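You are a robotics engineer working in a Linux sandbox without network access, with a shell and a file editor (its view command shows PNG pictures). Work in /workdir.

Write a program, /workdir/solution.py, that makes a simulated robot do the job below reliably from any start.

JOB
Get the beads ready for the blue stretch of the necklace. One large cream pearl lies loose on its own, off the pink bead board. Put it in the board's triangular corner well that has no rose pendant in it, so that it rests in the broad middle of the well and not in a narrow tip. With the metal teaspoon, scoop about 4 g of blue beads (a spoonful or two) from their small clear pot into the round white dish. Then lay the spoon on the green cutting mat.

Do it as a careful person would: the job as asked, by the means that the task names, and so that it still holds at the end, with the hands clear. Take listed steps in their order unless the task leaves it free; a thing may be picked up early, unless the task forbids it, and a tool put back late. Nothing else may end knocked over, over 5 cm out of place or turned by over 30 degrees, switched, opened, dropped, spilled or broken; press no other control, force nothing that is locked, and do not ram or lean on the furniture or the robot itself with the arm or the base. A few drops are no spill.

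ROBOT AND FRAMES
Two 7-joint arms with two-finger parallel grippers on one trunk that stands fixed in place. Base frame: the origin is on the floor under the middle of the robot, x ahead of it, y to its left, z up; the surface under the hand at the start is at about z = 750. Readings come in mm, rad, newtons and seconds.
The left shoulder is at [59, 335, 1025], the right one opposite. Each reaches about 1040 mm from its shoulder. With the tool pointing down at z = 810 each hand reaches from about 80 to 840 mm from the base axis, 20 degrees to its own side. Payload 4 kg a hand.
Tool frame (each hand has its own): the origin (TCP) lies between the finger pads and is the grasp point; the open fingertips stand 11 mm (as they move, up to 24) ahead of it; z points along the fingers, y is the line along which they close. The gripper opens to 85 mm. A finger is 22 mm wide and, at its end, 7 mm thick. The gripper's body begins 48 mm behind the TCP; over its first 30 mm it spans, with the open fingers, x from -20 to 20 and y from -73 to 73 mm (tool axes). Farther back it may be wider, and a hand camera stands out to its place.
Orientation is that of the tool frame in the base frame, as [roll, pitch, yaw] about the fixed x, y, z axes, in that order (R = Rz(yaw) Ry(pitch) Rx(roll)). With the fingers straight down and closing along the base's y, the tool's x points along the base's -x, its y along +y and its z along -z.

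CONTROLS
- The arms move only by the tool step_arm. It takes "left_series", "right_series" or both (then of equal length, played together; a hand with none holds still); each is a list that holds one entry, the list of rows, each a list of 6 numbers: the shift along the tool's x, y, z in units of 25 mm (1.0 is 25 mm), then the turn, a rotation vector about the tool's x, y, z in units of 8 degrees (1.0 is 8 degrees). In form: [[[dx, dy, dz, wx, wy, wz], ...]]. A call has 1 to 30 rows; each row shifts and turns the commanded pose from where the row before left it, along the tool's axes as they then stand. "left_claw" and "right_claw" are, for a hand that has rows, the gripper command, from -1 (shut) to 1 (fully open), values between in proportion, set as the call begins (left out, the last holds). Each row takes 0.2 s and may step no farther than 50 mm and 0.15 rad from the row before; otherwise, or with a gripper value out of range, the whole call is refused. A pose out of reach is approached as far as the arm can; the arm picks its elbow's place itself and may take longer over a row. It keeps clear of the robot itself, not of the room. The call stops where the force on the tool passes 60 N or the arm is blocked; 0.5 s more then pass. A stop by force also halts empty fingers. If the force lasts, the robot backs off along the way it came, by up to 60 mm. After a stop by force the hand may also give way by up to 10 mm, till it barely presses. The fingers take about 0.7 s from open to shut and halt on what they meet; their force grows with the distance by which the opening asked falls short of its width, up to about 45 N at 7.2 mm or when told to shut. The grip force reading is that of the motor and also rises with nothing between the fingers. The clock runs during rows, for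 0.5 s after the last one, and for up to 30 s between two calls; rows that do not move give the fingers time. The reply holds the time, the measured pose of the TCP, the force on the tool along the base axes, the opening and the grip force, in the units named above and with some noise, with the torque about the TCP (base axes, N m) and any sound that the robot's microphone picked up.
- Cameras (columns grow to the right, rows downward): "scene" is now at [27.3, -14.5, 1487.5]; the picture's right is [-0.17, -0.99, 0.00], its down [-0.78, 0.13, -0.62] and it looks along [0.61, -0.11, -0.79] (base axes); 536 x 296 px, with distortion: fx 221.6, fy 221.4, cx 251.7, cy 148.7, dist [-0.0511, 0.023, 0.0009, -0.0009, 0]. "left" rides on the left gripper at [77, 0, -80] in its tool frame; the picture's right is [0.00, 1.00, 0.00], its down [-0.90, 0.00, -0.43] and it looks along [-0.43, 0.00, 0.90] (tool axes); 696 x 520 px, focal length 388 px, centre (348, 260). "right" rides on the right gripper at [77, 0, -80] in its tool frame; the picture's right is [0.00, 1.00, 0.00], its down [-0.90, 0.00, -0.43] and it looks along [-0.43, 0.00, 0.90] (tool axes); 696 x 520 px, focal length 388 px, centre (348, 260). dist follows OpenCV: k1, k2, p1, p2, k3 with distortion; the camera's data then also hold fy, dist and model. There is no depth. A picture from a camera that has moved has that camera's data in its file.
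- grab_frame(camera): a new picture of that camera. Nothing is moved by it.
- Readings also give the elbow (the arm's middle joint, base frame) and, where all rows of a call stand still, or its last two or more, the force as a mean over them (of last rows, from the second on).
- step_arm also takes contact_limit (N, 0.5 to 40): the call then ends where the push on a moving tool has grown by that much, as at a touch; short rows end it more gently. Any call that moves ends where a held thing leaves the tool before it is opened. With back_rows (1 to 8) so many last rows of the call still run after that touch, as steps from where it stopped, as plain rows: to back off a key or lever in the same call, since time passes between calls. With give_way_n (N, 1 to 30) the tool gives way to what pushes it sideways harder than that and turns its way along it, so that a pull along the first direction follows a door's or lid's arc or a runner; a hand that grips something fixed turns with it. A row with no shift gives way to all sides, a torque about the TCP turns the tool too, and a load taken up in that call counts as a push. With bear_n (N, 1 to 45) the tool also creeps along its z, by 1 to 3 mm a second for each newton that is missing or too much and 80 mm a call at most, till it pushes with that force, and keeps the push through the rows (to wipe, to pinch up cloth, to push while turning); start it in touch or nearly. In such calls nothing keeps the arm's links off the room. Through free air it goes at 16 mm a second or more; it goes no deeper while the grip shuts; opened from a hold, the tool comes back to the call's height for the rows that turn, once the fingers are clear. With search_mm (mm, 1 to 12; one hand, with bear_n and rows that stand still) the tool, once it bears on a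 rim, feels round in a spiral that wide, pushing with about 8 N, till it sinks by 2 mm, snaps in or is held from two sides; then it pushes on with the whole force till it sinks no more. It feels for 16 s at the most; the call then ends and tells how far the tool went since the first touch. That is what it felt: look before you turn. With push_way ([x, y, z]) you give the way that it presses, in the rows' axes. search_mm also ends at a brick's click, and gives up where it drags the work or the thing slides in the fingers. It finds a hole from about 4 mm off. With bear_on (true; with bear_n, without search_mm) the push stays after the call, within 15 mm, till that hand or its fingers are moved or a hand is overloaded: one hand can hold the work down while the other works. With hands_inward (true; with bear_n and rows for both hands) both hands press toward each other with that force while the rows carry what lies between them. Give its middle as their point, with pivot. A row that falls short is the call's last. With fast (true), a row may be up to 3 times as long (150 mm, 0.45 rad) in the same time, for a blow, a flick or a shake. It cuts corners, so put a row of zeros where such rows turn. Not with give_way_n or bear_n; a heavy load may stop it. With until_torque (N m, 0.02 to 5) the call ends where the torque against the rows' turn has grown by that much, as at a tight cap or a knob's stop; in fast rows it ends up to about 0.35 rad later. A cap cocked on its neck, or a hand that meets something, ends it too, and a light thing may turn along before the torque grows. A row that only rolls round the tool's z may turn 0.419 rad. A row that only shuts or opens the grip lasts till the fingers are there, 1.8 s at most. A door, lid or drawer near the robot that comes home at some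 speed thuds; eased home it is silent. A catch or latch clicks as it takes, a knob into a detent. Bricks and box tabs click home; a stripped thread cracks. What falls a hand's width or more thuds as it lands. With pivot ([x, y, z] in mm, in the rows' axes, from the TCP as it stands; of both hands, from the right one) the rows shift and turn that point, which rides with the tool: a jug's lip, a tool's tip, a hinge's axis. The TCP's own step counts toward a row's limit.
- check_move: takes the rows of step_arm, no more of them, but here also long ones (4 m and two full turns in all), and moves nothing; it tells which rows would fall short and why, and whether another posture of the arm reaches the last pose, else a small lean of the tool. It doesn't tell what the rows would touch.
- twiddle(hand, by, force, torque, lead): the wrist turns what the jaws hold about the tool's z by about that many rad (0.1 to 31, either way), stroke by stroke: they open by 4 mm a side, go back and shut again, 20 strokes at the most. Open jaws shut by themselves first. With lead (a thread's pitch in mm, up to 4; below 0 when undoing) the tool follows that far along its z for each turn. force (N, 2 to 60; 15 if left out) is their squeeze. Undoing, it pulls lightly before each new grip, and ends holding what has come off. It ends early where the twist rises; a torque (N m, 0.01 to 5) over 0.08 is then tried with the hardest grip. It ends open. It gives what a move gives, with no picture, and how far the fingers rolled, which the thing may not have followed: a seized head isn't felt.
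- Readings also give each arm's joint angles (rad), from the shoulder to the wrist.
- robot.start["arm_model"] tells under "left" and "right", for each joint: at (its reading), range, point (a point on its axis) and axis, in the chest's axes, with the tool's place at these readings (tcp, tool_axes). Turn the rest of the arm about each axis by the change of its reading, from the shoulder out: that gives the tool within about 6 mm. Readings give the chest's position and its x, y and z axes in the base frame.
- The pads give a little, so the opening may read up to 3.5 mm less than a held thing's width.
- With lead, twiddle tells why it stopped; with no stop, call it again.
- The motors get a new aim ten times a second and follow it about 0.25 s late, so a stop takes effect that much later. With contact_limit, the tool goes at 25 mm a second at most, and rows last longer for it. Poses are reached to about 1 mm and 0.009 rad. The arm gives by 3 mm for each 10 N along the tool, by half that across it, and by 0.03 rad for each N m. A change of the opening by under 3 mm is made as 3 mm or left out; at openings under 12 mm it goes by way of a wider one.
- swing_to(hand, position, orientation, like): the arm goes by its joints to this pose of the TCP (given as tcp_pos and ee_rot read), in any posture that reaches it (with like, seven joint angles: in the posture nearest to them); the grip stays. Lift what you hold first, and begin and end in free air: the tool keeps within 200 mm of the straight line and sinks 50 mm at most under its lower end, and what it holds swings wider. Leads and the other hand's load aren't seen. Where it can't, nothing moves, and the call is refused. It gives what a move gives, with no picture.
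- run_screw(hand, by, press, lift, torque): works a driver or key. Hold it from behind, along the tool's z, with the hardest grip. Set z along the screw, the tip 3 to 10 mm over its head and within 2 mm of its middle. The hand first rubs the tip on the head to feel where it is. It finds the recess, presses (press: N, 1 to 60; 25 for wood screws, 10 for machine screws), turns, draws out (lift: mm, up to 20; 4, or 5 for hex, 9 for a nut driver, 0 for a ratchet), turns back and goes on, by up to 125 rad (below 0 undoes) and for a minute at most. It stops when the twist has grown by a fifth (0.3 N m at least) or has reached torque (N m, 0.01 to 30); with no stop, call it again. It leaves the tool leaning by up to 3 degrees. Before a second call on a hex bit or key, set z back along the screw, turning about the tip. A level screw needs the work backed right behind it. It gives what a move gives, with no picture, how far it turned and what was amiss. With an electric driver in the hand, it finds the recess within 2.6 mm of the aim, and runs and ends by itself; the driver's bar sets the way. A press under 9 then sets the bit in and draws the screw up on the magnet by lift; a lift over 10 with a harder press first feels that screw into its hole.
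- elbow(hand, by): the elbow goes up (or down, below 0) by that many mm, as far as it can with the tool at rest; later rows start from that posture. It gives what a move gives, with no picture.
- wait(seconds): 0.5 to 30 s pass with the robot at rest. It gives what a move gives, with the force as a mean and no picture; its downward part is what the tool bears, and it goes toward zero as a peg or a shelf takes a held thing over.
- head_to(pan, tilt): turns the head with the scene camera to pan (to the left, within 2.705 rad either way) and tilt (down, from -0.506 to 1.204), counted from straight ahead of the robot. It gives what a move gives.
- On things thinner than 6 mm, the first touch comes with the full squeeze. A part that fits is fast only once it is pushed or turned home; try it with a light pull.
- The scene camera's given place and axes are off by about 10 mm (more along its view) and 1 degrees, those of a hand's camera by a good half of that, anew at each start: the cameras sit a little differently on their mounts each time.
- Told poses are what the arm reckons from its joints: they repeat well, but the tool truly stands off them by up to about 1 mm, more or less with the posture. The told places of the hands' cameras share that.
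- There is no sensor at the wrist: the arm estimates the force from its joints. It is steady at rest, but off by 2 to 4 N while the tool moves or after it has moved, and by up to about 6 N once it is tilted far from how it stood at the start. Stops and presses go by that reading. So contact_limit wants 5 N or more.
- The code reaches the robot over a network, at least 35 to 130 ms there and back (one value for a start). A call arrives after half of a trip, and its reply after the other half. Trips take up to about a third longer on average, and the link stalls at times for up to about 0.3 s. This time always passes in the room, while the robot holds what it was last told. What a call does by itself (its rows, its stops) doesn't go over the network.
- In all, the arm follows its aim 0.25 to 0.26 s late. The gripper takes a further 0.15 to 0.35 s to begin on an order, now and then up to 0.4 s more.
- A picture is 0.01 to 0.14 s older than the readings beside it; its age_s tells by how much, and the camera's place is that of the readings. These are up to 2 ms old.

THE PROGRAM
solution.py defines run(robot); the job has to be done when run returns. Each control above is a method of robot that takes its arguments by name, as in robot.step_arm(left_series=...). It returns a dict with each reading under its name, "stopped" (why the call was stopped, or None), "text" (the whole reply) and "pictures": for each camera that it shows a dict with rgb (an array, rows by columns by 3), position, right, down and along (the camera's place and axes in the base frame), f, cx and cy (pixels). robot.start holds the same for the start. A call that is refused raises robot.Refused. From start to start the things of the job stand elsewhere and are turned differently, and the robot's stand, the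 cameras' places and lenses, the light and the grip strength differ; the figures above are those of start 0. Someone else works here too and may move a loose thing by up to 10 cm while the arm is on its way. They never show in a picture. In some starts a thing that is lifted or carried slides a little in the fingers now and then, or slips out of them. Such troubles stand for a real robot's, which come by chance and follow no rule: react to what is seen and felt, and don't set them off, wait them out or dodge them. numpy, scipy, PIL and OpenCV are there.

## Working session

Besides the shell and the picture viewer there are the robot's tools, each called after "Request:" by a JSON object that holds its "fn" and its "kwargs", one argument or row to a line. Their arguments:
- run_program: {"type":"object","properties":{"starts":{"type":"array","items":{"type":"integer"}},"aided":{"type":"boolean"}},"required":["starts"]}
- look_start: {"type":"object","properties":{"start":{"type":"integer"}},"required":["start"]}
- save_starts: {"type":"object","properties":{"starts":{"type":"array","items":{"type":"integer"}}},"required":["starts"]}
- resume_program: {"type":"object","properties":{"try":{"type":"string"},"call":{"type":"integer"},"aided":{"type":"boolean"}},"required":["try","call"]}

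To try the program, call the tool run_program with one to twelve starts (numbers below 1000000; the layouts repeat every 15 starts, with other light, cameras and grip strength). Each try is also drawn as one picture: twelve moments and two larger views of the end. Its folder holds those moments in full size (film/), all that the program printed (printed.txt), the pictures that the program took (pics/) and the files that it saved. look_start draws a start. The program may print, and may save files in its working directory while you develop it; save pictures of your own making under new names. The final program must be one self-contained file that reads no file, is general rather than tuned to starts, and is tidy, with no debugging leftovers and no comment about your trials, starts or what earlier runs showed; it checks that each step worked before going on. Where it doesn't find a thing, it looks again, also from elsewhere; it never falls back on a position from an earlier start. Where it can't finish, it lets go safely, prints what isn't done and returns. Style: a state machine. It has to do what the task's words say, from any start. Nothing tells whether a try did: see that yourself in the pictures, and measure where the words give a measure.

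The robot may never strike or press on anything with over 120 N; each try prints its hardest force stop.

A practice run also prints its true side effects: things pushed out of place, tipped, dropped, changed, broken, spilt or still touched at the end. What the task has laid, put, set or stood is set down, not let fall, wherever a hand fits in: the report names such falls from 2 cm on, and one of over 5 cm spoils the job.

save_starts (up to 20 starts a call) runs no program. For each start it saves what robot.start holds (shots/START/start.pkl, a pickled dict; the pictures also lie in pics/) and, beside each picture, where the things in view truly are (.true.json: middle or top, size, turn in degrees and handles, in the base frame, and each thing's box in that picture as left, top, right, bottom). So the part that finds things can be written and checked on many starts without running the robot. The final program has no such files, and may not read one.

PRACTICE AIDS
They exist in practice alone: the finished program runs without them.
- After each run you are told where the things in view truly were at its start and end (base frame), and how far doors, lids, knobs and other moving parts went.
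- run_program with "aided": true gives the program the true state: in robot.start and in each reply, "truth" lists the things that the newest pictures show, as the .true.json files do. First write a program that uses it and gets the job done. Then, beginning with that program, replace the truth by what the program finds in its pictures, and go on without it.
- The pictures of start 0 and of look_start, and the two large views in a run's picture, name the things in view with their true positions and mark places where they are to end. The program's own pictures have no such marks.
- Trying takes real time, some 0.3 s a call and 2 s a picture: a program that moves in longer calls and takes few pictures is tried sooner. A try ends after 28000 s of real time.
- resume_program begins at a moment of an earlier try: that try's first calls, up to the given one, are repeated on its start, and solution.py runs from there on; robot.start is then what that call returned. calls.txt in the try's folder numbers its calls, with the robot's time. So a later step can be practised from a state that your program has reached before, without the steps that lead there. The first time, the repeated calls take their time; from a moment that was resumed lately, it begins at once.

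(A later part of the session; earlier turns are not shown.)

```bash
cd /workdir; cat src/d_things.py
```

```text
# ---------------------------------------------------------------- finding the things

PEARL_RADIUS, BEAD_RADIUS = 4.0, 3.6
POT_RADIUS, POT_HEIGHT, POT_INNER_RADIUS = 30.5, 60.0, 27.5
DISH_RADIUS, DISH_HEIGHT = 57.3, 31.0
BOARD_WIDTH, BOARD_TOP = 240.0, MAT_TOP + 13.0
WELL_INSET = (38.1, 35.7)
WELL_FLOOR = MAT_TOP + 2.0
SPOON_LENGTH, SPOON_RIM = 140.0, 8.5
# Distance behind the bowl's tip, half width, and height over the bowl's rim.
SPOON_SHAPE = np.array([(0, 0, 0), (0.6, 2.3, 0), (2, 4.3, 0), (5, 7.1, 0), (10, 10.3, 0), (16, 12.8, 0),
                        (20, 13.9, 0), (24, 14.4, 0), (28, 14.3, 0), (32, 13.3, 0), (37, 10.7, 0),
                        (41, 7.0, 0), (44, 2.8, 0), (48, 2.2, 3), (56, 2.1, 4.5), (70, 2.7, 4),
                        (98, 3.8, -1), (125, 4.3, -5), (136, 4.3, -6.5), (139, 2.8, -7), (140, 0, -7)])


def whole_view(view, cell, z):
    """A chart of about all that a view shows of the table."""
    height = view.origin[2] - z
    return Chart(view.on_plane(view.middle, z), min(1.1 * height, 480.0), cell, z)


def disc_mean(image, radius):
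    kernel = disc(radius).astype(np.float32)
    return cv2.filter2D(image.astype(np.float32), -1, kernel / kernel.sum(), borderType=cv2.BORDER_CONSTANT)


def peak(score):
    return np.array(np.unravel_index(np.argmax(score), score.shape))


def ring_values(image, radius, count=12):
    """For each cell, the image's values at places evenly round it."""
    return np.stack([np.roll(image, np.round(radius * heading(yaw)[:2]).astype(int), axis=(0, 1))
                     for yaw in np.arange(count) * 360.0 / count])


def find_mat(views):
    """The mat's front edge (x) and its right and left edges (y)."""
    points = []
    for view in views:
        chart = whole_view(view, 3.0, MAT_TOP)
        mask = opened(view.sample(closed(view.green, 4).astype(np.uint8), chart.points), 5)
        labels, count = ndimage.label(mask)
        points += [chart.points[labels == k] for k in range(1, count + 1) if np.sum(labels == k) > 900]
    if not points:
        return None
    points = np.concatenate(points)
    return np.percentile(points[:, 0], 0.5), *np.percentile(points[:, 1], [0.2, 99.8])


def find_board(views):
    """About the middle of the bead board's front edge."""
    points = []
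    for view in views:
        chart = whole_view(view, 3.0, MAT_TOP + 5.0)
        mask = opened(closed(view.sample(view.pink.astype(np.uint8), chart.points), 3), 4)
        mask &= grown(view.sample(view.green.astype(np.uint8), chart.points), 40)
        labels, count = ndimage.label(mask)
        if count:
            points.append(chart.points[labels == 1 + np.argmax(np.bincount(labels[mask] - 1))])
    if not points:
        return None
    points = np.concatenate(points)
    front = np.percentile(points[:, 0], 1.0)
    sides = np.percentile(points[points[:, 0] < front + 50.0, 1], [1.0, 99.0])
    return np.array([front, sides.mean(), 0.0])


def on_board(board, points):
    """Places given from the middle of the board's front edge, in the base frame."""
    return at_height(board, 0.0) + np.asarray(points, float) @ turned("z", board[2]).T


def fit_board(view, board, searches):
    """The middle of the board's front edge and its turn, or None."""
    half, z = BOARD_WIDTH / 2.0, MAT_TOP + 1.0
    edges = np.concatenate([segments_of(np.linspace(first, last, 21)) for first, last in (
        ((90, half, z), (8, half, z)), ((0, half - 8, z), (0, 0, z)),
        ((0, 0, z), (0, 8 - half, z)), ((8, -half, z), (90, -half, z)))])
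    evidence = np.clip(view.tints[1], -0.1, 0.2) + 0.2 * view.tints[0]
    board, share = fit_outline(view, evidence, lambda trial: on_board(trial, edges), board,
                               (20.0, 20.0, 8.0), searches)
    return board if share > 0.3 else None


def well_middle(board, side):
    """The broad middle of the front corner well on that side (1 left, -1 right)."""
    return on_board(board, (WELL_INSET[0], side * (BOARD_WIDTH / 2.0 - WELL_INSET[1]), WELL_FLOOR))


def well_clutter(view, board, side):
    """How much fine relief, such as a pendant's, is seen over a well's middle."""
    chart = Chart(well_middle(board, side), 12.0, 0.5, BOARD_TOP)
    relief = np.abs(view.tints[0] - cv2.medianBlur(view.tints[0], 5)) + np.abs(view.tints[1] - blurred(view.tints[1], 3.0))
    seen = view.shows(chart.points)
    return float(np.mean(view.sample(relief, chart.points)[seen])) if seen.mean() > 0.5 else None


def find_pearls(view, near=None, reach=0.0):
    """Lone, pale, pearl-sized spots as (score, middle), the most distinct first."""
    z = MAT_TOP + 2.5
    chart = whole_view(view, 1.0, z) if near is None else Chart(near, reach + 12.0, 0.5, z)
    seen = view.shows(chart.points)
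    colour = view.sample(np.minimum(view.colour, 0.35) * (view.blue < 0.3), chart.points)
    bright = view.sample(view.tints[0], chart.points)
    inner, outer = 3.0 / chart.cell, 8.0 / chart.cell
    contrast = ring_values(blurred(colour, 1.0 / chart.cell), outer, 20) - disc_mean(colour, inner)
    contrast += 0.12 * np.clip(disc_mean(bright, inner) - ring_values(blurred(bright, 1.0 / chart.cell), outer, 20), 0, 1)
    score = contrast.min(axis=0) * ~grown(~np.pad(seen[1:-1, 1:-1], 1), 9.0 / chart.cell)
    score *= (disc_mean(colour, inner) < 0.22) & (disc_mean(view.sample(view.blue, chart.points), inner) < 0.1)
    strength = contrast.mean(axis=0)
    spots = []
    while len(spots) < 6 and score.max() > 0.06:
        cell = peak(score)
        close = np.linalg.norm(chart.points - chart.place(cell), axis=-1) < 6.0
        weights = np.maximum(1e-9, strength[close] - 0.5 * strength[tuple(cell)])
        middle = np.average(chart.points[close], axis=0, weights=weights)
        z = ground_at(view, middle, 10.0) + PEARL_RADIUS
        spots.append((float(score.max()), view.on_plane(view.project(middle), z)))
        score[grown(close, 6.0 / chart.cell)] = 0.0
    return spots


def ground_at(view, point, radius):
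    """The height of what a thing lies on, judged by the colours round it."""
    ring = circle(point, radius, point[2], 24)
    if view.sample(view.pink.astype(np.float32), ring).mean() > 0.5:
        return WELL_FLOOR
    return MAT_TOP if view.sample(view.green.astype(np.float32), ring).mean() > 0.5 else TABLE


def find_dish(view):
    """The middle of the round white dish, or None."""
    chart = whole_view(view, 3.0, TABLE + DISH_HEIGHT)
    seen = view.shows(chart.points)
    bright = view.tints[0] > np.median(view.tints[0][view.clear]) - 0.35
    white = view.sample((((view.colour < 0.11) & bright) | (view.blue > 0.3)).astype(np.float32), chart.points) * seen
    plain = white * (view.sample(view.blue, chart.points) < 0.3)
    inner, outer = (DISH_RADIUS - 5.0) / chart.cell, (DISH_RADIUS + 16.0) / chart.cell
    score = disc_mean(white, inner) - ring_values(blurred(white, 1.5), outer).mean(axis=0)
    score *= disc_mean(plain, inner) > 0.4
    if score.max() < 0.5:
        return None
    middle, share = fit_outline(view, -np.minimum(view.colour, 0.25),
                                lambda trial: segments_of(circle(trial, DISH_RADIUS, chart.z)),
                                chart.place(peak(score))[:2], (20.0, 20.0), (12.0, 5.0, 3.0))
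    return at_height(middle, TABLE) if share > 0.3 else None


def find_pot(view):
    """The middle of the pot, by its heap of blue beads, or None."""
    chart = whole_view(view, 2.0, TABLE + 24.0)
    seen = view.shows(chart.points)
    blue = view.sample(np.minimum(1.0, 2.0 * view.blue), chart.points)
    inner = (POT_INNER_RADIUS - 4.0) / chart.cell
    around = np.maximum(blurred(blue, 1.5), 0.5 * ~seen)
    score = disc_mean(blue, inner) - ring_values(around, 50.0 / chart.cell).mean(axis=0)
    grain = view.sample(np.abs(view.tints[0] - blurred(view.tints[0], 3.0)), chart.points)
    score *= disc_mean(grain, 0.6 * inner) > 0.035
    if score.max() < 0.7:
        return None
    close = (np.linalg.norm(chart.points - chart.place(peak(score)), axis=-1) < 48.0) & (blue > 0.5)
    return at_height(chart.points[close].mean(axis=0), TABLE)


def fit_pot(view, pot):
    """The pot's middle, refined by the thin dark line of its rim, or None."""
    steps = np.arange(-12.0, 12.1, 0.5)
    middles = at_height(pot, TABLE + POT_HEIGHT) + np.array(list(itertools.product(steps, steps, [0.0])))[:, None]
    ring = circle((0.0, 0.0), 1.0, 0.0, 180)[:-1]
    bright = np.log(blurred(view.rgb.mean(axis=2), 0.6) + 6.0)
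    inside, rim, outside = (view.sample(bright, middles + (POT_RADIUS + step) * ring) for step in (-0.9, 0.0, 0.9))
    arcs = ((inside + outside) / 2.0 - rim).reshape(len(middles), -1, 5).mean(axis=2)
    score = np.clip(arcs, -0.02, 0.04).mean(axis=1)
    return at_height(middles[score.argmax(), 0], TABLE) if score.max() > 0.018 else None


def find_beads(view, middle, reach):
    """The pixels of the blue beads that lie open to view at about the height of a point near them."""
    scale = view.f / ((middle - view.origin) @ view.axes[:, 2])
    radius = BEAD_RADIUS * scale
    red, _, blue = np.moveaxis(blurred(view.rgb, 0.6), 2, 0)
    lit = np.clip(blue - 1.15 * red, 0.0, 2.0 * red)
    blobs = blurred(lit, 0.42 * radius) - 0.8 * blurred(lit, 0.75 * radius)
    rows, columns = np.nonzero((blobs == ndimage.maximum_filter(blobs, footprint=disc(0.8 * radius)))
                               & (blurred(view.blue, 0.3 * radius) > 0.8))
    pixels = np.column_stack([columns, rows])
    strength = blobs[rows, columns] / np.median(view.rgb[..., 1][view.clear])
    return pixels[(np.linalg.norm(pixels - view.project(middle), axis=1) < reach * scale) & (strength > 0.08)]


def count_in_dish(view, dish):
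    return len(find_beads(view, dish + 8.0 * UP, DISH_RADIUS - 8.0))


def spoon_outline(length=SPOON_LENGTH):
    """The spoon's edge, anticlockwise, in its own frame: from the bowl's tip, x forward, z up."""
    lengths = np.r_[0.0, np.cumsum(np.linalg.norm(np.diff(SPOON_SHAPE, axis=0), axis=1))]
    side = np.column_stack([np.interp(np.arange(0.0, lengths[-1], 2.0), lengths, column)
                            for column in SPOON_SHAPE.T]) * [-1.0, 1.0, 1.0]
    side = side[side[:, 0] >= -length]
    return np.concatenate([side[:0:-1] * [1.0, -1.0, 1.0], side])


def metal(view):
    """High where a pixel looks like bare steel rather than wood, mat or shadow."""
    bright = view.tints[0]
    ground = cv2.resize(cv2.medianBlur((cv2.resize(bright, None, fx=0.25, fy=0.25) * 40).astype(np.uint8), 41),
                        bright.shape[::-1]) / 40.0
    return (np.clip(1.0 - view.colour / 0.25, 0.0, 1.0) + np.clip(np.abs(ground - bright) - 0.15, 0.0, 0.6)).astype(np.float32)


def fit_spoon(view, tip, yaw, searches):
    """The tip and the heading of a lying spoon, refined from a guess, or None."""
    outline = segments_of(spoon_outline())
    fitted, share = fit_outline(
        view, metal(view), lambda trial: at_height(trial, tip[2]) + outline @ turned("z", trial[2]).T,
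        (tip[0], tip[1], yaw), (8.0, 8.0, 8.0), searches)
    return (at_height(fitted, tip[2]), float(fitted[2])) if share > 0.4 else None


def spoon_match(view):
    """The score, the middle and the heading of what looks most like the lying spoon."""
    chart = whole_view(view, 2.5, TABLE + SPOON_RIM + 1.5)
    seen = view.shows(chart.points)
    cell_pixels = chart.cell * view.f / (view.origin[2] - TABLE)
    image = view.sample(blurred(metal(view), 0.3 * cell_pixels), chart.points)
    image[~seen] = np.median(image[seen])
    steps = np.arange(-34, 35) * chart.cell
    grid = np.stack(np.meshgrid(steps, steps, indexing="ij"), axis=-1)
    best = (0.0, None, None)
    for yaw in np.arange(0.0, 180.0, 4.0):
        behind, aside = SPOON_LENGTH / 2.0 - grid @ heading(yaw)[:2], grid @ heading(yaw + 90.0)[:2]
        beyond = np.abs(aside) - np.interp(behind, SPOON_SHAPE[:, 0], SPOON_SHAPE[:, 1])
        kernels = []
        for first, last in ((0.0, 44.0), (55.0, 138.0)):
            part = (behind > first) & (behind < last)
            inside, outside = part & (beyond < 0.0), part & (beyond > 3.0) & (beyond < 11.0)
            kernels += [(inside / inside.sum() - flank / flank.sum()).astype(np.float32)
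                        for flank in (outside & (aside > 0), outside & (aside < 0))]
        for turn, way in ((0.0, 1), (180.0, -1)):
            score = np.min([cv2.filter2D(image, -1, kernel[::way, ::way]) for kernel in kernels], axis=0)
            if score.max() > best[0]:
                best = (score.max(), chart.place(peak(score)), yaw + turn)
    return best


def find_spoon(*views):
    """The tip and the heading of the lying spoon, from the view that shows it best, or None."""
    score, middle, yaw, view = max(((*spoon_match(view), view) for view in views), key=lambda match: match[0])
    if score < 0.4:
        return None
    middle = view.on_plane(view.project(middle), ground_at(view, middle, 20.0) + SPOON_RIM)
    return fit_spoon(view, middle + SPOON_LENGTH / 2.0 * heading(yaw), yaw, (6.0, 3.0, 1.5))


class Hold:
    """How the spoon sits between the fingers.

    They pinch the handle at one place of the tool; the spoon may slide along and turn there.
    """

    PITCH = 45.0
    BEHIND_TIP = 98.0
    FRAME = tool_frame(0.0, PITCH)
    CORNER = np.array([-FINGER_HALF_WIDTH, 0.0, FINGER_TIP])
    PINCH = CORNER + FRAME.T @ UP * (SPOON_RIM - 1.4)

    def __init__(self, behind_tip=BEHIND_TIP, pitch=0.0, yaw=0.0, roll=0.0):
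        self.parameters = (behind_tip, pitch, yaw, roll)
        self.axes = self.FRAME.T @ turned("z", yaw) @ turned("y", pitch) @ turned("x", roll)
        height = np.interp(behind_tip, SPOON_SHAPE[:, 0], SPOON_SHAPE[:, 2])
        self.tip = self.PINCH - self.axes @ [-behind_tip, 0.0, height]

    @property
    def is_sound(self):
        behind_tip, pitch, _, _ = self.parameters
        return 78.0 < behind_tip < 122.0 and abs(pitch) < 16.0

    def pose(self, tip, yaw, pitch=0.0):
        """The tool's pose that puts the bowl's tip there, heading yaw and dipping by pitch."""
        frame = turned("z", yaw) @ turned("y", pitch) @ self.axes.T
        return np.array(tip, float) - frame @ self.tip, frame

    def spoon(self, pose):
        """The tip and the heading of the spoon with the tool at a pose."""
        return pose[0] + pose[1] @ self.tip, bearing(pose[1] @ self.axes[:, 1]) - 90.0

    def measured(self, view):
        """The hold as the hand's own camera shows it, or None."""
        edge = segments_of(spoon_outline(75.0))

        def outline(trial):
            hold = Hold(*trial)
            return view.tcp + (hold.tip + edge @ hold.axes.T) @ view.tool.T

        evidence = metal(view)
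        fits = [fit_outline(view, evidence, outline, np.add(self.parameters, (slide, 0.0, 0.0, 0.0)),
                            (8.0, 4.0, 2.0, 4.0), (5.0, 2.5, 1.2, 1.2)) for slide in (0.0, -9.0, 9.0, -18.0)]
        parameters, share = max(fits, key=lambda fit: fit[1])
        return Hold(*parameters) if share > 0.5 else None



    def load(self, view):
        """How many beads the bowl carries, allowing for those that a heap hides."""
        tip, axes = view.tcp + view.tool @ self.tip, view.tool @ self.axes
        rays = view.rays(find_beads(view, tip - 20.0 * axes[:, 0], 32.0)) @ axes
        eye = (view.origin - tip) @ axes
        ahead, aside, _ = (eye - rays * eye[2] / rays[:, 2:]).T
        overhang = np.interp(-ahead, (15.0, 25.0), (10.0, -0.5))
        seen = np.sum((np.abs(aside) < np.interp(-ahead, SPOON_SHAPE[:, 0], SPOON_SHAPE[:, 1]) + overhang) & (ahead > -42.0))
        return int(seen + 0.6 * max(0, seen - 6) + 0.5)
```

```bash
cd /workdir; cat src/e_job.py
```

```text
# ---------------------------------------------------------------- the job

# The nearly shut gripper's outer points, in the tool frame.
GRIPPER = np.array([(x, side * y, z) for side in (1, 0, -1) for x, y, z in (
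    (11, 20, 24), (-11, 20, 24), (14, 32, 0), (-14, 32, 0), (20, 50, -30), (-20, 50, -30),
    (20, 68, -55), (-20, 68, -55), (-55, 30, -52), (-72, 30, -82), (-90, 30, -113), (100, 45, -65))], float)
YAWS = np.arange(-180.0, 180.0, 15.0)
CARRY = 80.0

# Ways of the bowl's tip: ahead of the vessel's middle, height over the table, dip.
SCOOP_IN = ((-10, 70, 72), (-10, 40, 72))
SCOOP_THROUGH = ((-7, 6, 72), (6, 5, 62), (23, 6, 48), (25, 22, 38), (25, 34, 28), (24, 44, 19))
SCOOP_OUT = ((17, 49, 16), (17, 57, 8), (18, 69, 0), (16, 85, 0))
SHED = ((12, 47, 28), (6, 45, 45), (0, 45, 72))
POUR = ((14, 55, 0), (14, 30, 20), (10, 20, 36), (-4, 20, 56), (-8, 20, 72))
POUR_LANES = (-8.0, 20.0, -24.0)

BEAD_GRAMS = 0.23
FEWEST_BEADS, MOST_BEADS = 16, 19

PARTS = {"survey": "the table could not be surveyed",
         "pearl": "the pearl is not seen to rest in the middle of its well",
         "beads": "the dish is not seen to hold about 4 g of beads",
         "spoon": "the spoon is not seen to lie on the mat"}
MOST_SETBACKS, MOST_STATES = 8, 90


class Job:
    """The state machine: each state is a method that returns the next state or raises Setback."""

    def __init__(self, robot):
        link = Link(robot)
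        self.arms = [Arm(link, "left"), Arm(link, "right")]
        self.arm, self.parked = self.arms[0], set()
        self.ahead, self.done = list(PARTS), set()
        self.setbacks = self.states = 0
        # What is known of the table.
        self.mat_views, self.not_pearls = [], []
        self.mat = self.board = self.well_side = None
        self.pearl = self.pot = self.dish = self.spoon = None
        self.beads = self.pours = 0
        # What the working hand holds, and what is planned for it.
        self.picked_at = self.hold = None
        self.fumbles = 0
        self.pearl_way = self.trips = self.spoon_goals = None
        self.scoop_yaw = self.pour_yaw = self.shed_dip = 0.0
        self.spoon_is_turned = False

    def run(self):
        state = self.survey
        while state is not None:
            self.states += 1
            try:
                state = state()
            except Setback as setback:
                print(f"{state.__name__}: {setback}")
                self.setbacks += 1
                state = self.recover
            if state is not None and (self.setbacks > MOST_SETBACKS or self.states > MOST_STATES):
                self.leave_part()
                state = self.recover if self.ahead else self.finish

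    # ------------------------------------------------------------ keeping track of the parts

    def leave_part(self):
        self.ahead = self.ahead[1:] if "survey" in self.done else []
        self.setbacks = self.states = 0

    def part_done(self):
        self.done.add(self.ahead[0])
        self.leave_part()
        return self.resume

    def resume(self):
        """Start the first open part, or start it again."""
        if not self.ahead:
            return self.finish
        if self.ahead[0] == "survey":
            return self.survey
        if self.ahead[0] == "pearl":
            return self.choose_well if self.well_side is None else self.pick_pearl
        if self.hold is None:
            return self.plan_spoon
        return self.check_load if self.ahead[0] == "beads" else self.lay_spoon

    def recover(self):
        """Get the hand clear after a setback and go on from what it holds."""
        arm = self.arm
        if self.picked_at is None or arm.opening < 3.0:
            self.picked_at = self.hold = None
            arm.grip(arm.opening + 5.0)
            arm.rise()
            return self.resume
        self.fumbles += 1
        if self.hold is None or self.fumbles > 2:
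            return self.put_back
        self.level_spoon()
        return self.resume

    def put_back(self):
        """Set down what the hand holds where it was taken from."""
        if self.hold is not None:
            self.level_spoon()
        self.arm.begin([[raised(self.picked_at, CARRY), self.picked_at]], loaded=True)
        self.set_down(self.picked_at)
        return self.resume

    def finish(self):
        steps = [functools.partial(self.park, arm) for arm in self.arms]
        for step in [self.put_back, self.let_go] * (self.picked_at is not None) + steps:
            try:
                step()
            except Setback as setback:
                print(f"finish: {setback}")
        undone = [text for part, text in PARTS.items() if part not in self.done]
        print("Not done: " + "; ".join(undone) + "." if undone else
              f"The job is done; the dish holds {self.beads} beads, about {self.beads * BEAD_GRAMS:.1f} g.")

    def let_go(self):
        if self.picked_at is not None:
            self.set_down((at_height(self.arm.pose[0], self.picked_at[0][2]), self.arm.pose[1]))

    # ------------------------------------------------------------ moving and looking

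    def work_with(self, arm):
        """Make room for one arm by parking the other."""
        for other in self.arms:
            if other is not arm:
                self.park(other)
        self.parked.discard(arm)
        self.arm = arm
        return arm

    def park(self, arm):
        if arm not in self.parked:
            place = np.array([280.0, arm.sign * 680.0, TABLE + 270.0])
            arm.begin([[(place, tool_frame(yaw))] for yaw in YAWS], opening=FULLY_OPEN)
            self.parked.add(arm)

    def nearest_arm(self, point):
        return min(self.arms, key=lambda arm: gap(arm.reach.shoulder, point))

    def pinch(self, grasp, hover, narrowest, widest):
        """Feel down to what a thing lies on and shut the fingers round it."""
        arm = self.arm
        arm.move([raised(grasp, hover)], 12.0)
        arm.lower(raised(grasp, -6.0))
        if arm.pose[0][2] > grasp[0][2] + 4.0:
            raise Setback("a finger came down on something")
        arm.move([raised(arm.pose, 0.9)])
        if not narrowest < arm.grip(0.0) < widest:
            raise Setback("the fingers missed")
        self.picked_at, self.fumbles = arm.pose, 0

    def set_down(self, release):
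        arm = self.arm
        arm.lower(raised(release, 0.5))
        arm.grip(arm.opening + 16.0)
        self.picked_at = self.hold = None
        arm.move([raised(arm.pose, 20.0)], 8.0)
        arm.move([raised(arm.pose, 70.0)], 20.0)

    def overview(self, arm, x=400.0, y=200.0):
        """A picture of the table from high up."""
        turns = np.arange(0.0, 61.0, 15.0)
        place = np.array([x, arm.sign * y, TABLE + 350.0])
        arm.begin([[(place, tool_frame(arm.sign * (turn - 180.0)))] for turn in turns], turns / 100.0, FULLY_OPEN)
        return arm.look()

    def close_look(self, arm, target, distance):
        """A picture of a target from the robot's side, with the fingers wide open."""
        choices = list(itertools.product((0.0, 20.0, 40.0, 70.0), (0.0, 12.0)))
        arm.begin([[aimed(target, distance, arm.sign * (turn - 180.0), 90.0 + lean)] for turn, lean in choices],
                  [turn / 300.0 + lean / 100.0 for turn, lean in choices], FULLY_OPEN)
        return arm.look()

    def search(self, name, find, near=None):
        """Look from one place after another, first close to near, until find gives something."""
        looks = [functools.partial(self.overview, x=x, y=y)
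                 for x, y in ((400.0, 200.0), (420.0, 470.0), (560.0, 160.0), (330.0, 90.0))]
        arms = self.arms if near is None else sorted(self.arms, key=lambda arm: gap(arm.reach.shoulder, near))
        choices = list(itertools.product(looks, arms))
        if near is not None:
            choices.insert(0, (functools.partial(self.close_look, target=at_height(near, TABLE), distance=330.0), arms[0]))
        for look, arm in choices:
            try:
                found = find(look(self.work_with(arm)))
            except Setback:
                continue
            if found is not None:
                return found
        raise Setback(f"the {name} is nowhere to be seen")

    def clearance(self, points):
        """How far some points stay from the pot and the dish, counting those low enough to meet them."""
        least = 60.0
        for middle, radius, height in ((self.pot, POT_RADIUS, POT_HEIGHT), (self.dish, DISH_RADIUS, DISH_HEIGHT)):
            if middle is not None:
                beside = np.linalg.norm(points[:, :2] - middle[:2], axis=1) - radius
                least = min(least, np.maximum(beside, 2.0 * (points[:, 2] - TABLE - height)).min())
        return least

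    def hand_clearance(self, poses):
        return self.clearance(np.concatenate([place + GRIPPER @ frame.T for place, frame in poses]))

    def note_vessels(self, view):
        """Take note where a picture shows the pot or the dish for the first time, or moved."""
        def newest(known, seen):
            return seen if seen is not None and (known is None or 15.0 < gap(known, seen) < 130.0) else known

        self.pot, self.dish = newest(self.pot, find_pot(view)), newest(self.dish, find_dish(view))

    # ------------------------------------------------------------ getting to know the table

    def survey(self):
        self.parked.clear()
        self.mat_views = []
        views = [self.overview(arm) for arm in self.arms]
        self.mat = find_mat(views) or self.search("mat", lambda view: find_mat([view]))
        for arm, edge in zip(self.arms, (self.mat[2], self.mat[1])):
            self.calibrate_camera(self.work_with(arm), np.array([self.mat[0] + 45.0, edge - arm.sign * 110.0, MAT_TOP]))
        views = [View(view.picture, arm.mount) for view, arm in zip(views, self.arms)]
        self.mat_views += views
        self.mat, self.board = find_mat(self.mat_views), find_board(views)
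        for view in views:
            self.note_vessels(view)
        self.spoon = find_spoon(*views)
        self.pearl = self.likeliest_pearl([spot for view in views for spot in find_pearls(view)])
        return self.part_done()

    def calibrate_camera(self, arm, target):
        pictures = []
        for distance, yaw, shift in ((280.0, 160.0, (0, 0)), (220.0, 85.0, (0, 0)), (220.0, 10.0, (0, 0)),
                                     (280.0, 85.0, (-40, -50)), (200.0, 160.0, (0, -40))):
            point = target + [shift[0], arm.sign * shift[1], 0.0]
            backs = (0.0, 30.0, 60.0)
            arm.begin([[aimed(point - [back, 0.0, 0.0], distance, -arm.sign * yaw)] for back in backs],
                      np.divide(backs, 200.0), FULLY_OPEN)
            pictures.append(arm.look().picture)
        mount, marks = calibrate(pictures, target + [30.0, 0.0, 0.0])
        if marks < 60:
            raise Setback(f"the {arm.side} camera could not be calibrated")
        arm.mount = mount
        self.mat_views += [View(picture, mount) for picture in pictures]

    # ------------------------------------------------------------ the pearl

    def choose_well(self):
        if self.board is None:
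            self.board = self.search("board", lambda view: find_board([view]))
        view = self.close_look(self.work_with(self.nearest_arm(self.board)), on_board(self.board, (5, 0, BOARD_TOP)), 200.0)
        self.board = fit_board(view, self.board, (20.0, 8.0, 3.0, 2.0))
        if self.board is None:
            raise Setback("the board's front edge was not made out")
        clutter = {side: well_clutter(view, self.board, side) for side in (1, -1)}
        if None in clutter.values() or max(clutter.values()) < 1.5 * min(clutter.values()):
            raise Setback("the well with the pendant was not made out")
        self.well_side = min(clutter, key=clutter.get)
        self.not_pearls += [middle for _, middle in find_pearls(self.look_at_well())
                            if self.over_board(middle) and gap(middle, self.well) > 10.0]
        return self.pick_pearl

    @property
    def well(self):
        return well_middle(self.board, self.well_side)

    def look_at_well(self):
        view = self.close_look(self.work_with(self.nearest_arm(self.well)), self.well - [12.0, 0.0, 0.0], 170.0)
        board = fit_board(view, self.board, (6.0, 2.0, 2.0))
        if board is None:
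            self.board = self.well_side = None
            raise Setback("the board is not where it was")
        self.board = board
        return view

    def over_board(self, point):
        ahead, aside, _ = turned("z", self.board[2]).T @ (point - at_height(self.board, 0.0))
        return ahead > -3.0 and abs(aside) < BOARD_WIDTH / 2.0 + 3.0

    def likeliest_pearl(self, spots, least=0.09):
        """The best spot that is not part of something else."""
        for score, middle in sorted(spots, key=lambda spot: -spot[0]):
            on_spoon = self.spoon is not None and min(
                gap(middle, self.spoon[0] - back * heading(self.spoon[1])) for back in range(0, 141, 10)) < 15.0
            on_the_board = self.board is not None and self.over_board(middle)
            beside_well = self.well_side is not None and gap(middle, self.well) < 60.0
            if (score >= least and not on_spoon and (beside_well or not on_the_board)
                    and self.clearance(middle[None]) > 3.0 and all(gap(middle, other) > 6.0 for other in self.not_pearls)):
                return middle
        return None

    def pearl_ways(self, pearl):
        """Ways to pick the pearl and set it in the well, and their costs."""
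        ways, costs = [], []
        for yaw, well_yaw in itertools.product(self.board[2] + YAWS, self.board[2] + YAWS[::6]):
            if abs(wrapped(yaw - well_yaw)) > (5.0 if self.over_board(pearl) else 95.0):
                continue
            grasp = pearl + (FINGER_TIP - PEARL_RADIUS) * UP, tool_frame(yaw)
            release = self.well + FINGER_TIP * UP, tool_frame(well_yaw)
            for height in (BOARD_TOP + 14.0, TABLE + POT_HEIGHT + 15.0):
                carry = [(at_height(pose[0], height + FINGER_TIP), pose[1]) for pose in (grasp, release)]
                if self.hand_clearance(between(*carry, 12)) > 8.0:
                    break
            ways.append([raised(grasp, 90.0), grasp, *carry, release])
            costs.append(max(0.0, 25.0 - self.hand_clearance([grasp])) / 30.0 + (height - TABLE) / 300.0
                         + abs(wrapped(yaw - well_yaw)) / 900.0)
        return ways, costs

    def pick_pearl(self):
        pearl, self.pearl = self.pearl, None
        if pearl is None:
            pearl = self.search("pearl", lambda view: self.likeliest_pearl(find_pearls(view)), self.well - [90.0, 0.0, 0.0])
        if gap(pearl, self.well) < 6.0:
            return self.check_pearl
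        arm = self.work_with(self.nearest_arm((pearl + self.well) / 2.0))
        ways, costs = self.pearl_ways(pearl)
        way = ways[arm.begin(ways, costs, 24.0)]
< truncated lines 318-392 >
...hold, *trip)
            middle = between(lifted, poses[0], 2)[0]
            ways += [[lifted, grasp, lifted, (middle[0], turned("z", turn) @ middle[1]), *poses] for turn in (0.0, 180.0)]
        return ways

    def plan_spoon(self):
        """Choose the hand that takes the spoon, or a place where it has to be laid first."""
        if self.spoon is None:
            self.spoon_is_turned = False
            self.spoon = self.search("spoon", find_spoon, self.arm.pose[0])
        if self.ahead[0] == "spoon":
            self.spoon_goals = self.mat_places()
            return self.shift_spoon
        if self.pot is None:
            self.pot = self.search("pot", find_pot)
        if self.dish is None:
            self.dish = self.search("dish", find_dish)
        trips = {arm: self.good_trips(arm) for arm in self.arms}
        trips = {arm: found for arm, found in trips.items() if found}
        if not trips:
            self.pot = self.dish = None
            raise Setback("neither hand can scoop from the pot into the dish")
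        room = {arm: arm.reach.enter(self.grasp_ways(self.spoon, trips[arm]))[0].max() for arm in trips}
        arm = max(room, key=lambda arm: room[arm] - gap(arm.reach.shoulder, self.spoon[0]) / 3000.0)
        if room[arm] > (0.06 if self.spoon_is_turned else 0.16) and self.hand_clearance([Hold().pose(*self.spoon)]) > 4.0:
            self.trips = trips[arm]
            self.work_with(arm)
            return self.take_spoon
        self.spoon_goals = self.better_spoon_places(trips)
        return self.shift_spoon

    def better_spoon_places(self, trips):
        """Free places on the table from which a hand can take the spoon to scoop, with their costs."""
        here = self.spoon_points(self.spoon)
        middle = self.spoon[0] - SPOON_LENGTH / 2.0 * heading(self.spoon[1])
        nearest = min(here[:, 0].min(), self.pot[0] - POT_RADIUS, self.dish[0] - DISH_RADIUS + 15.0)
        shifts = sorted(itertools.product(np.arange(-180.0, 181.0, 30.0), repeat=2), key=lambda shift: np.hypot(*shift))
        places = []
        for yaw in YAWS[::2]:
            for shift in shifts:
                spoon = at_height(middle + [*shift, 0.0], TABLE + SPOON_RIM) + SPOON_LENGTH / 2.0 * heading(yaw), yaw
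                points = self.spoon_points(spoon)
                if (nearest <= points[:, 0].min() and points[:, 0].max() < self.mat[0] - 12.0
                        and self.clearance(points) > 30.0 and self.hand_clearance([Hold().pose(*spoon)]) > 20.0):
                    places.append((spoon, np.hypot(*shift) / 1000.0))
                    break
        rated = []
        for spoon, cost in places:
            room = max(arm.reach.enter(self.grasp_ways(spoon, trips[arm][:5]))[0].max() for arm in trips)
            if room > 0.12:
                rated.append((spoon, cost - min(room, AMPLE_ROOM)))
        if not rated:
            raise Setback("there is no free place from which to take the spoon")
        return rated

    def see_spoon(self, expected):
        """Update the lying spoon's place from a close picture; tells whether it is about as expected."""
        view = self.arm.look()
        self.spoon = find_spoon(view) or fit_spoon(view, *expected, (6.0, 3.0, 1.5))
        if self.spoon is None:
            raise Setback("the spoon is not where it was seen")
        self.note_vessels(view)
        return gap(self.spoon[0], expected[0]) < 15.0 and abs(wrapped(self.spoon[1] - expected[1])) < 12.0

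    def upright_grasp(self, spoon, behind_tip, side):
        """The pose that pinches the lying spoon's handle from straight above."""
        return spoon[0] - behind_tip * heading(spoon[1]) + (FINGER_TIP - SPOON_RIM) * UP, tool_frame(spoon[1] + side)

    def shift_spoon(self):
        """Pick the spoon from above and lay it at one of the goals."""
        arm = self.work_with(self.nearest_arm(self.spoon[0]))
        behind_tip = max((80.0, 100.0, 65.0, 120.0), key=lambda behind: min(
            20.0, self.hand_clearance([self.upright_grasp(self.spoon, behind, 0.0)])))
        goals = sorted(self.spoon_goals, key=lambda goal: goal[1] + gap(goal[0][0], self.spoon[0]) / 2000.0)[:60]
        choices = list(itertools.product(goals, (0.0, 180.0), (0.0, 180.0)))

        def way(spoon, choice, height=CARRY):
            (goal, _), side, turn = choice
            grasp, release = (self.upright_grasp(place, behind_tip, side) for place in (spoon, goal))
            lifted, over = raised(grasp, height), raised(release, height)
            middle = between(lifted, over, 2)[0]
            return [raised(grasp, 110.0), grasp, lifted, (middle[0], turned("z", turn) @ middle[1]), over, release]

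        costs = [cost + (turn + abs(wrapped(goal[1] - self.spoon[1]))) / 2000.0 for (goal, cost), _, turn in choices]
        choice = choices[arm.begin([way(self.spoon, choice) for choice in choices], costs, FULLY_OPEN)]
        if not self.see_spoon(self.spoon):
            return self.plan_spoon
        spoon, self.spoon = self.spoon, None
        arm.move([raised(way(spoon, choice)[1], 50.0)], opening=30.0)
        self.pinch(way(spoon, choice)[1], 10.0, 2.5, 11.0)
        swept = np.array([(along, 0.0, FINGER_TIP) for along in np.linspace(-behind_tip, behind_tip, 9)])
        for height in (12.0, DISH_HEIGHT + 12.0, CARRY)[self.ahead[0] == "spoon":]:
            lifted, middle, over, release = way(spoon, choice, height)[2:]
            poses = subdivided(lifted, [middle, over], 15.0, 0.15)
            if min(self.hand_clearance(poses), self.clearance(np.concatenate([p + swept @ f.T for p, f in poses])) - 15.0) > 5.0:
                break
        arm.move([lifted], 10.0)
        arm.move([middle, over, raised(release, 8.0)], 20.0)
        self.set_down(release)
        self.spoon, self.spoon_is_turned = choice[0][0], True
        return self.check_spoon if self.ahead[0] == "spoon" else self.plan_spoon

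    def take_spoon(self):
        arm, spoon, self.spoon = self.arm, self.spoon, None
        arm.begin(self.grasp_ways(spoon, self.trips), opening=60.0)
        if not self.see_spoon(spoon):
            self.spoon_is_turned = False
            return self.plan_spoon
        spoon, self.spoon = self.spoon, None
        arm.move([raised(Hold().pose(*spoon), 30.0)], 20.0, opening=26.0)
        spoon = fit_spoon(arm.look(), *spoon, (3.0, 1.5))
        if spoon is None:
            raise Setback("the spoon is not where it was seen")
        self.pinch(Hold().pose(*spoon), 8.0, 3.0, 11.0)
        self.hold = Hold()
        arm.move([self.hold.pose(at_height(spoon[0], TABLE + CARRY), spoon[1])], 12.0)
        return self.check_load

    # ------------------------------------------------------------ scooping and pouring

    def sight(self, vessel, yaw, aside, height=72.0):
        """The pose from which the camera looks down on a vessel past the empty spoon."""
        return self.hold.pose(vessel + 30.0 * heading(yaw) + aside * heading(yaw + 90.0) + height * UP, yaw, 30.0)

    def level_spoon(self):
        tip, yaw = self.hold.spoon(self.arm.pose)
        rise = max(0.0, TABLE + CARRY - tip[2])
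        self.arm.move([raised(self.arm.pose, rise), self.hold.pose(tip + rise * UP, yaw)], 20.0)

    def check_hold(self, view):
        """Follow the spoon as it slides in the fingers; tells whether it is still fit for scooping."""
        hold = self.hold.measured(view)
        if hold is None:
            raise Setback("the spoon's bowl was not made out")
        self.hold = hold
        return hold.is_sound

    def check_load(self):
        """Choose what to do by the number of beads on the spoon."""
        load = self.hold.load(self.arm.look())
        if load == 0:
            return self.aim_at_pot
        return self.pour if self.beads + load <= MOST_BEADS else self.shed

    def aim_at_pot(self):
        arm, hold = self.arm, self.hold
        if self.pot is None or self.dish is None:
            return self.put_back
        self.level_spoon()
        choices = list(itertools.product(YAWS, (-70.0, -35.0, 0.0, 35.0, 70.0), (55.0, -55.0)))
        ways = []
        for yaw, turn, aside in choices:
            trip = self.round_trip(hold, yaw, yaw + turn)
            ways.append([trip[0], self.sight(self.pot, yaw, aside), *trip[1:]])
        costs = [abs(turn) / 1000.0 + 0.05 * (gap(self.pot + aside * heading(yaw + 90.0), self.dish) < DISH_RADIUS + 35.0)
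                 for yaw, turn, aside in choices]
        choice = arm.begin(ways, costs, loaded=True)
        self.scoop_yaw, self.pour_yaw = choices[choice][0], choices[choice][0] + choices[choice][1]
        arm.move([ways[choice][1]], 25.0)
        expected, view = self.pot, arm.look()
        self.pot = find_pot(view)
        if self.pot is None:
            arm.move([raised(arm.pose, 120.0)])
            self.pot = find_pot(arm.look())
            return self.aim_at_pot
        if gap(self.pot, expected) > 15.0:
            return self.aim_at_pot
        rim = fit_pot(view, self.pot)
        if rim is None:
            raise Setback("the pot's rim was not made out")
        self.pot = rim
        return self.scoop if self.check_hold(view) else self.put_back

    def scoop(self):
        arm, hold, yaw = self.arm, self.hold, self.scoop_yaw
        arm.move(self.spoon_way(hold, self.pot, yaw, SCOOP_IN[:1]), 20.0)
        arm.look()
        arm.move(self.spoon_way(hold, self.pot, yaw, SCOOP_IN[1:]), 10.0)
        arm.move(self.spoon_way(hold, self.pot, yaw, SCOOP_THROUGH + SCOOP_OUT), 5.0, 0.05)
        self.shed_dip = 0.0
        return self.check_load

    def shed(self):
        """Tip some beads back into the pot, a little more steeply each time."""
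        arm, hold, yaw = self.arm, self.hold, self.scoop_yaw
        arm.begin([self.spoon_way(hold, self.pot, yaw, (SCOOP_OUT[-1], SHED[-1]))], loaded=True)
        rim = fit_pot(arm.look(), self.pot)
        self.pot = self.pot if rim is None else rim
        self.shed_dip = min(SHED[-1][2], max(self.shed_dip + 4.0, 26.0))
        marks = np.array(SCOOP_OUT[-2::-1] + SHED)
        down = [*marks[marks[:, 2] < self.shed_dip], [np.interp(self.shed_dip, marks[:, 2], column) for column in marks.T]]
        arm.move(self.spoon_way(hold, self.pot, yaw, down), 8.0, 0.06)
        arm.move(self.spoon_way(hold, self.pot, yaw, down[-2::-1] + [SCOOP_OUT[-1]]), 8.0, 0.09)
        return self.check_load

    def pour(self):
        arm, hold = self.arm, self.hold
        if self.dish is None:
            return self.put_back
        self.level_spoon()
        ways = [self.spoon_way(hold, self.dish, yaw, ((8, CARRY, 0), POUR[-1])) for yaw in YAWS]
        self.pour_yaw = yaw = YAWS[arm.begin(ways, np.abs(wrapped(YAWS - self.pour_yaw)) / 500.0, loaded=True)]
        expected, self.dish = self.dish, find_dish(arm.look())
        if self.dish is None:
            arm.move([raised(arm.pose, 140.0)], 20.0)
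            self.dish = find_dish(arm.look())
            return self.pour
        if gap(self.dish, expected) > 15.0:
            return self.pour
        lane = self.dish + POUR_LANES[self.pours % len(POUR_LANES)] * heading(yaw + 90.0)
        self.pours += 1
        for _ in range(3):
            arm.move(self.spoon_way(hold, lane, yaw, POUR), 6.0, 0.06)
            arm.move(self.spoon_way(hold, lane, yaw, ((0, 34, 35), (12, 50, -6))), 10.0)
            arm.move(self.spoon_way(hold, self.dish, yaw, ((30, 72, 0),)), 15.0)
            if hold.load(arm.look()) == 0:
                break
        return self.weigh

    def weigh(self):
        """Count the beads in the dish, from both sides where the arm gets there."""
        arm, counts = self.arm, []
        for aside in (70.0, -70.0):
            pose = self.sight(self.dish, self.pour_yaw, aside)
            if arm.reach.follow(arm.reading("joint angles"), [[pose]])[0] > arm.LEAST_ROOM:
                arm.move([pose], 25.0)
                counts.append(count_in_dish(arm.look(), self.dish))
        if not counts:
            raise Setback("the dish could not be looked into")
        self.beads, self.fumbles = max(counts), 0
        return self.aim_at_pot if self.beads < FEWEST_BEADS else self.part_done()

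    # ------------------------------------------------------------ putting the spoon down

    def mat_places(self):
        """Places for the spoon on the bare mat, with room for the hand, and how snug each is."""
        front, right, left = self.mat
        chart = Chart((front + 100.0, (right + left) / 2.0), 420.0, 3.0, MAT_TOP)
        bare = np.any([view.sample(closed(view.green, 3).astype(np.uint8), chart.points) for view in self.mat_views], axis=0)
        bare = closed(bare, 1)
        on_mat, unhindered = (ndimage.distance_transform_edt(mask) * chart.cell
                              for mask in (bare, bare | (chart.points[..., 0] < front + 15.0)))

        def least(distances, points):
            return ndimage.map_coordinates(distances, chart.cells(points).T, order=0).min()

        places = []
        for middle in chart.points[::5, ::5][on_mat[::5, ::5] > 25.0]:
            for yaw in YAWS:
                spoon = middle + SPOON_RIM * UP + SPOON_LENGTH / 2.0 * heading(yaw), yaw
                margin = least(on_mat, spoon[0] - np.arange(0.0, 141.0, 20.0)[:, None] * heading(yaw))
                if margin > 22.0 and middle[0] < front + 160.0:
                    place, frame = Hold().pose(*spoon)
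                    hand = place + GRIPPER @ frame.T
                    if (least(unhindered, hand[hand[:, 2] < MAT_TOP + 45.0]) > 6.0
                            and self.clearance(np.concatenate([hand, self.spoon_points(spoon)])) > 12.0):
                        places.append((spoon, max(0.0, 42.0 - margin) / 80.0))
        if not places:
            raise Setback("there is no bare place on the mat")
        return places

    def lay_spoon(self):
        arm = self.arm
        self.level_spoon()
        places = self.mat_places()
        ways = [[self.hold.pose(at_height(tip, TABLE + CARRY), yaw), self.hold.pose(tip, yaw)] for (tip, yaw), _ in places]
        costs = [cost + gap(tip, arm.pose[0]) / 2000.0 for (tip, _), cost in places]
        spoon = places[arm.begin(ways, costs, loaded=True)][0]
        release = (self.hold.measured(arm.look()) or self.hold).pose(*spoon)
        release = raised(release, max(0.0, MAT_TOP + 0.5 - (release[0] + release[1] @ Hold.CORNER)[2]))
        arm.move([raised(release, 8.0)], 12.0)
        self.set_down(release)
        self.spoon = spoon
        return self.check_spoon

    def check_spoon(self):
        self.arm.grip(FULLY_OPEN)
        self.see_spoon(self.spoon)
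        front, right, left = self.mat
        points = self.spoon_points(self.spoon)
        if points[:, 0].min() < front or points[:, 1].min() < right or points[:, 1].max() > left:
            raise Setback("the spoon does not lie wholly on the mat")
        return self.part_done()


def run(robot):
    Job(robot).run()
```

```bash
cd /workdir; sed -n 312,396p src/e_job.py; cat dev/hook.py dev/lib.py dev/log.sh dev/sp.py dev/crops.py dev/build.sh
```

```text
            pearl = self.search("pearl", lambda view: self.likeliest_pearl(find_pearls(view)), self.well - [90.0, 0.0, 0.0])
        if gap(pearl, self.well) < 6.0:
            return self.check_pearl
        arm = self.work_with(self.nearest_arm((pearl + self.well) / 2.0))
        ways, costs = self.pearl_ways(pearl)
        way = ways[arm.begin(ways, costs, 24.0)]
        for hover, reach, shift in ((90.0, 110.0, 12.0), (28.0, 30.0, 5.0)):
            arm.move([raised(way[1], hover)], 20.0)
            view = arm.look()
            seen = self.likeliest_pearl(find_pearls(view, pearl, reach), 0.12)
            if seen is None:
                self.not_pearls += [pearl] * (hover > 50.0)
                raise Setback("the pearl is not where it was seen")
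            if gap(seen, pearl) > shift:
                self.pearl = seen
                self.note_vessels(view)
                return self.pick_pearl
            way = [(pose[0] + seen - pearl, pose[1]) for pose in way[:3]] + way[3:]
            pearl = seen
        if self.over_board(pearl):
            arm.grip(12.0)
        self.pinch(way[1], 14.0 if self.over_board(pearl) else 6.0, 6.5, 10.0)
        self.pearl_way = way[2:]
        return self.place_pearl

    def place_pearl(self):
        arm = self.arm
        lifted, over_well, release = self.pearl_way
        arm.move([lifted], 10.0)
        arm.move([over_well], 20.0)
        arm.move([raised(release, 16.0)], 10.0)
        if arm.opening < 5.0:
            raise Setback("the pearl slipped out")
        arm.lower(raised(release, 1.5))
        if arm.pose[0][2] > release[0][2] + 7.0:
            self.well_side = None
            raise Setback("the fingers came down on the well's rim")
        arm.grip(arm.opening + 4.0)
        self.picked_at = None
        arm.move([raised(arm.pose, 25.0)], 6.0)
        return self.check_pearl

    def check_pearl(self):
        view = self.look_at_well()
        self.pearl = self.likeliest_pearl(find_pearls(view, self.well, 100.0), 0.1)
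        if self.pearl is None or gap(self.pearl, self.well) > 8.0:
            raise Setback("the pearl is not in the middle of the well")
        return self.part_done()

    # ------------------------------------------------------------ taking the spoon

    def spoon_way(self, hold, vessel, yaw, marks):
        return [hold.pose(vessel + ahead * heading(yaw) + height * UP, yaw, dip) for ahead, height, dip in marks]

    def spoon_points(self, spoon):
        return spoon[0] + spoon_outline()[::4] @ turned("z", spoon[1]).T

    def round_trip(self, hold, yaw, pour_yaw):
        """The poses that bound one trip from the pot to the dish."""
        in_pot = ((0, CARRY, 0), SCOOP_IN[0], SCOOP_THROUGH[0], SCOOP_THROUGH[2], SCOOP_OUT[-1])
        return (self.spoon_way(hold, self.pot, yaw, in_pot)
                + self.spoon_way(hold, self.dish, pour_yaw, ((8, CARRY, 0), POUR[-1])))

    def good_trips(self, arm):
        """The headings for scooping and pouring that leave an arm the most room."""
        pairs = [(yaw, yaw + turn) for yaw in YAWS for turn in (-70.0, -35.0, 0.0, 35.0, 70.0)]
        room, _ = arm.reach.enter([self.round_trip(Hold(), *pair) for pair in pairs])
        best = {}
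        for k in np.argsort(-room):
            if room[k] > 0.1:
                best.setdefault(pairs[k][0], pairs[k])
        return list(best.values())[:10]

    def grasp_ways(self, spoon, trips):
        """Ways to take the lying spoon and go on to scoop and pour, turning either way round."""
        hold = Hold()
        grasp = hold.pose(*spoon)
        lifted = hold.pose(at_height(spoon[0], TABLE + CARRY), spoon[1])
        ways = []
        for trip in trips:
            poses = self.round_trip(hold, *trip)
            middle = between(lifted, poses[0], 2)[0]
            ways += [[lifted, grasp, lifted, (middle[0], turned("z", turn) @ middle[1]), *poses] for turn in (0.0, 180.0)]
        return ways



# ------------------------------------------------ development only
import pickle as _pickle, sys as _sys, time as _time
_n = [0]; _truth = [None]; _job = [None]
_call = Link.call
def _logged_call(self, control, **orders):
    reply = _call(self, control, **orders)
    if control == 'grab_frame': _truth[0] = reply.get('truth')
    if control == 'check_move' and 'short' in reply['text']: _log('check', reply['text'][:170])
    if control == 'swing_to': _log('swing', orders['hand'])
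    if 'sound' in reply['text']: _log('sound', [l for l in reply['text'].split('\n') if 'sound' in l])
    return reply
Link.call = _logged_call
def _log(*a):
    with open('log.txt', 'a') as f: print('%6.1f' % _job[0].arms[0].link.readings['time'], *a, file=f)
_look = Arm.look
def _saved_look(self):
    view = _look(self)
    f = _sys._getframe(1); names = []
    while f and f.f_code.co_name not in ('run', 'wrapper'): names.append(f.f_code.co_name); f = f.f_back
    j = _job[0]
    d = dict(view.picture, tag=names[-1], by=names[0], cam=self.side, mount=self.mount, truth=_truth[0], time=self.link.readings['time'],
             state={k: getattr(j, k) for k in ('pot', 'dish', 'spoon', 'pearl', 'board', 'mat', 'beads')}, hold=j.hold and j.hold.parameters, dip=j.shed_dip)
    _pickle.dump(d, open(f'shot_{_n[0]:03d}.pkl', 'wb')); _n[0] += 1
    return view
Arm.look = _saved_look
_init = Job.__init__
def _noted_init(self, robot):
    _init(self, robot); _job[0] = self
Job.__init__ = _noted_init
def _wrap(name):
    f = getattr(Job, name)
    @functools.wraps(f)
    def wrapper(self):
        t = _time.process_time()
        try:
            return f(self)
        except Setback as e:
            _log('SETBACK', e); raise
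        finally:
            r = lambda v: None if v is None else np.round(np.asarray(v, float), 1).tolist()
            _log(name, self.arm and self.arm.side, 'cpu %.1f' % (_time.process_time() - t), 'shots', _n[0], 'pot', r(self.pot), 'hold', r(self.hold and self.hold.parameters),
                 'w', self.arm and self.arm.opening, 'beads', self.beads, 'yaws', r([self.scoop_yaw, self.pour_yaw]), 'dip', self.shed_dip)
    setattr(Job, name, wrapper)
for _name in ('survey choose_well pick_pearl place_pearl check_pearl plan_spoon shift_spoon take_spoon aim_at_pot scoop pour weigh lay_spoon check_spoon finish '
              'check_load shed recover put_back').split():
    if hasattr(Job, _name): _wrap(_name)
_load = Hold.load
def _logged_load(self, view):
    n = _load(self, view); _log('   load', n); return n
Hold.load = _logged_load
_count = count_in_dish
def count_in_dish(view, dish):
    n = _count(view, dish); _log('   dish', n); return n
import sys,glob,pickle,time
sys.path.insert(0,'/workdir/dev')
from mont import mont
for _f in sorted(glob.glob('/workdir/src/*.py')): exec(compile(open(_f).read(),_f,'exec'))
def _ld(f):
    d=pickle.load(open(f,'rb'))
    if 'opening' not in d and d.get('cam') in('left','right'): d['opening']=d['rep'][d['cam']+'_gripper_width']
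    return d
def shots(run): return [_ld(f) for f in sorted(glob.glob(f'/workdir/runs/{run}/shot_*.pkl'))]
def runs(pat): return sorted([p.split('/')[-1] for p in glob.glob(f'/workdir/runs/{pat}')],key=lambda s:(s.split('_')[0],int(s.split('start')[1])))
def tr(s,name):
    for t in s['truth'] or []:
        if t['name']==name: return t
np.set_printoptions(precision=2,suppress=True,linewidth=170)
#!/bin/bash
# compact log
sed -E 's/cpu ([0-9.]+) /c\1 /; s/, 750.0\]/]/; s/ yaws / y/; s/ shots / s/; s/ hold None//; s/\.0\b//g' /workdir/runs/$1/log.txt | cut -c1-${2:-170}
exec(open('/workdir/dev/lib.py').read())
lo,hi=eval(sys.argv[2])
for i,s in enumerate(shots(sys.argv[1])):
    if lo<=i<=hi:
        t=tr(s,'teaspoon'); v=View(s,s['mount']); p=tr(s,'pot of blue beads')
        if t: print(i,s['tag'],s['cam'],round(s['time']),s['opening'],t['centre'],t['yaw'],t['tilt'],t['foot_top_z'],t['handles'][0][2],Hold.FRAME@(v.tool.T@(np.array(t['centre'])-v.tcp)-Hold.PINCH) if s['hold'] else '',p and p['centre'][:2])
exec(open('/workdir/dev/lib.py').read())
run=sys.argv[1]; tags=sys.argv[2].split(','); box=eval(sys.argv[3]); cols=int(sys.argv[4]); sc=float(sys.argv[5])
lo,hi=eval(sys.argv[6]) if len(sys.argv)>6 else (0,999)
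ims=[];lab=[]
for r in runs(run):
  for i,s in enumerate(shots(r)):
    if (s['tag'] in tags or tags==['all']) and lo<=i<=hi:
        im=s['rgb'][box[1]:box[3],box[0]:box[2]]
        g=min(2.0,130/np.median(s['rgb'][:300]))
        ims.append(np.clip(im*max(1,g),0,255).astype(np.uint8)); l=f"{r.split('start')[1]}:{i} {s['tag'][:7]} d{s.get('dip',0):.0f}"
        if s['hold'] and s['tag'] in('check_load','pour','shed'): l+=' L%d'%Hold(*s['hold']).load(View(s,s['mount']))
        lab.append(l)
mont(ims,cols,sc,labels=lab)
#!/bin/bash
cd /workdir; cat src/*.py > solution.py
[ "$1" = final ] || cat dev/hook.py "$@" >> solution.py
python3 -m py_compile solution.py && wc -l solution.py
```

```bash
cd /workdir; ls runs | tail -20; ls runs/019_start7 | head -30; dev/log.sh runs/019_start7 150 | head -150
```

```text
013_start7
014_start7
015_start13
016_start6
017_start0
017_start1
017_start2
017_start3
017_start4
017_start5
017_start6
017_start7
018_start13
018_start5
019_start0
019_start1
019_start2
019_start3
019_start4
019_start7
calls.txt
film
film.png
log.txt
pics
printed.txt
shot_000.pkl
shot_001.pkl
shot_002.pkl
shot_003.pkl
shot_004.pkl
shot_005.pkl
shot_006.pkl
shot_007.pkl
shot_008.pkl
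shot_009.pkl
shot_010.pkl
shot_011.pkl
shot_012.pkl
shot_013.pkl
shot_014.pkl
shot_015.pkl
shot_016.pkl
shot_017.pkl
shot_018.pkl
shot_019.pkl
shot_020.pkl
shot_021.pkl
shot_022.pkl
shot_023.pklsed: can't read /workdir/runs/runs/019_start7/log.txt: No such file or directory
```

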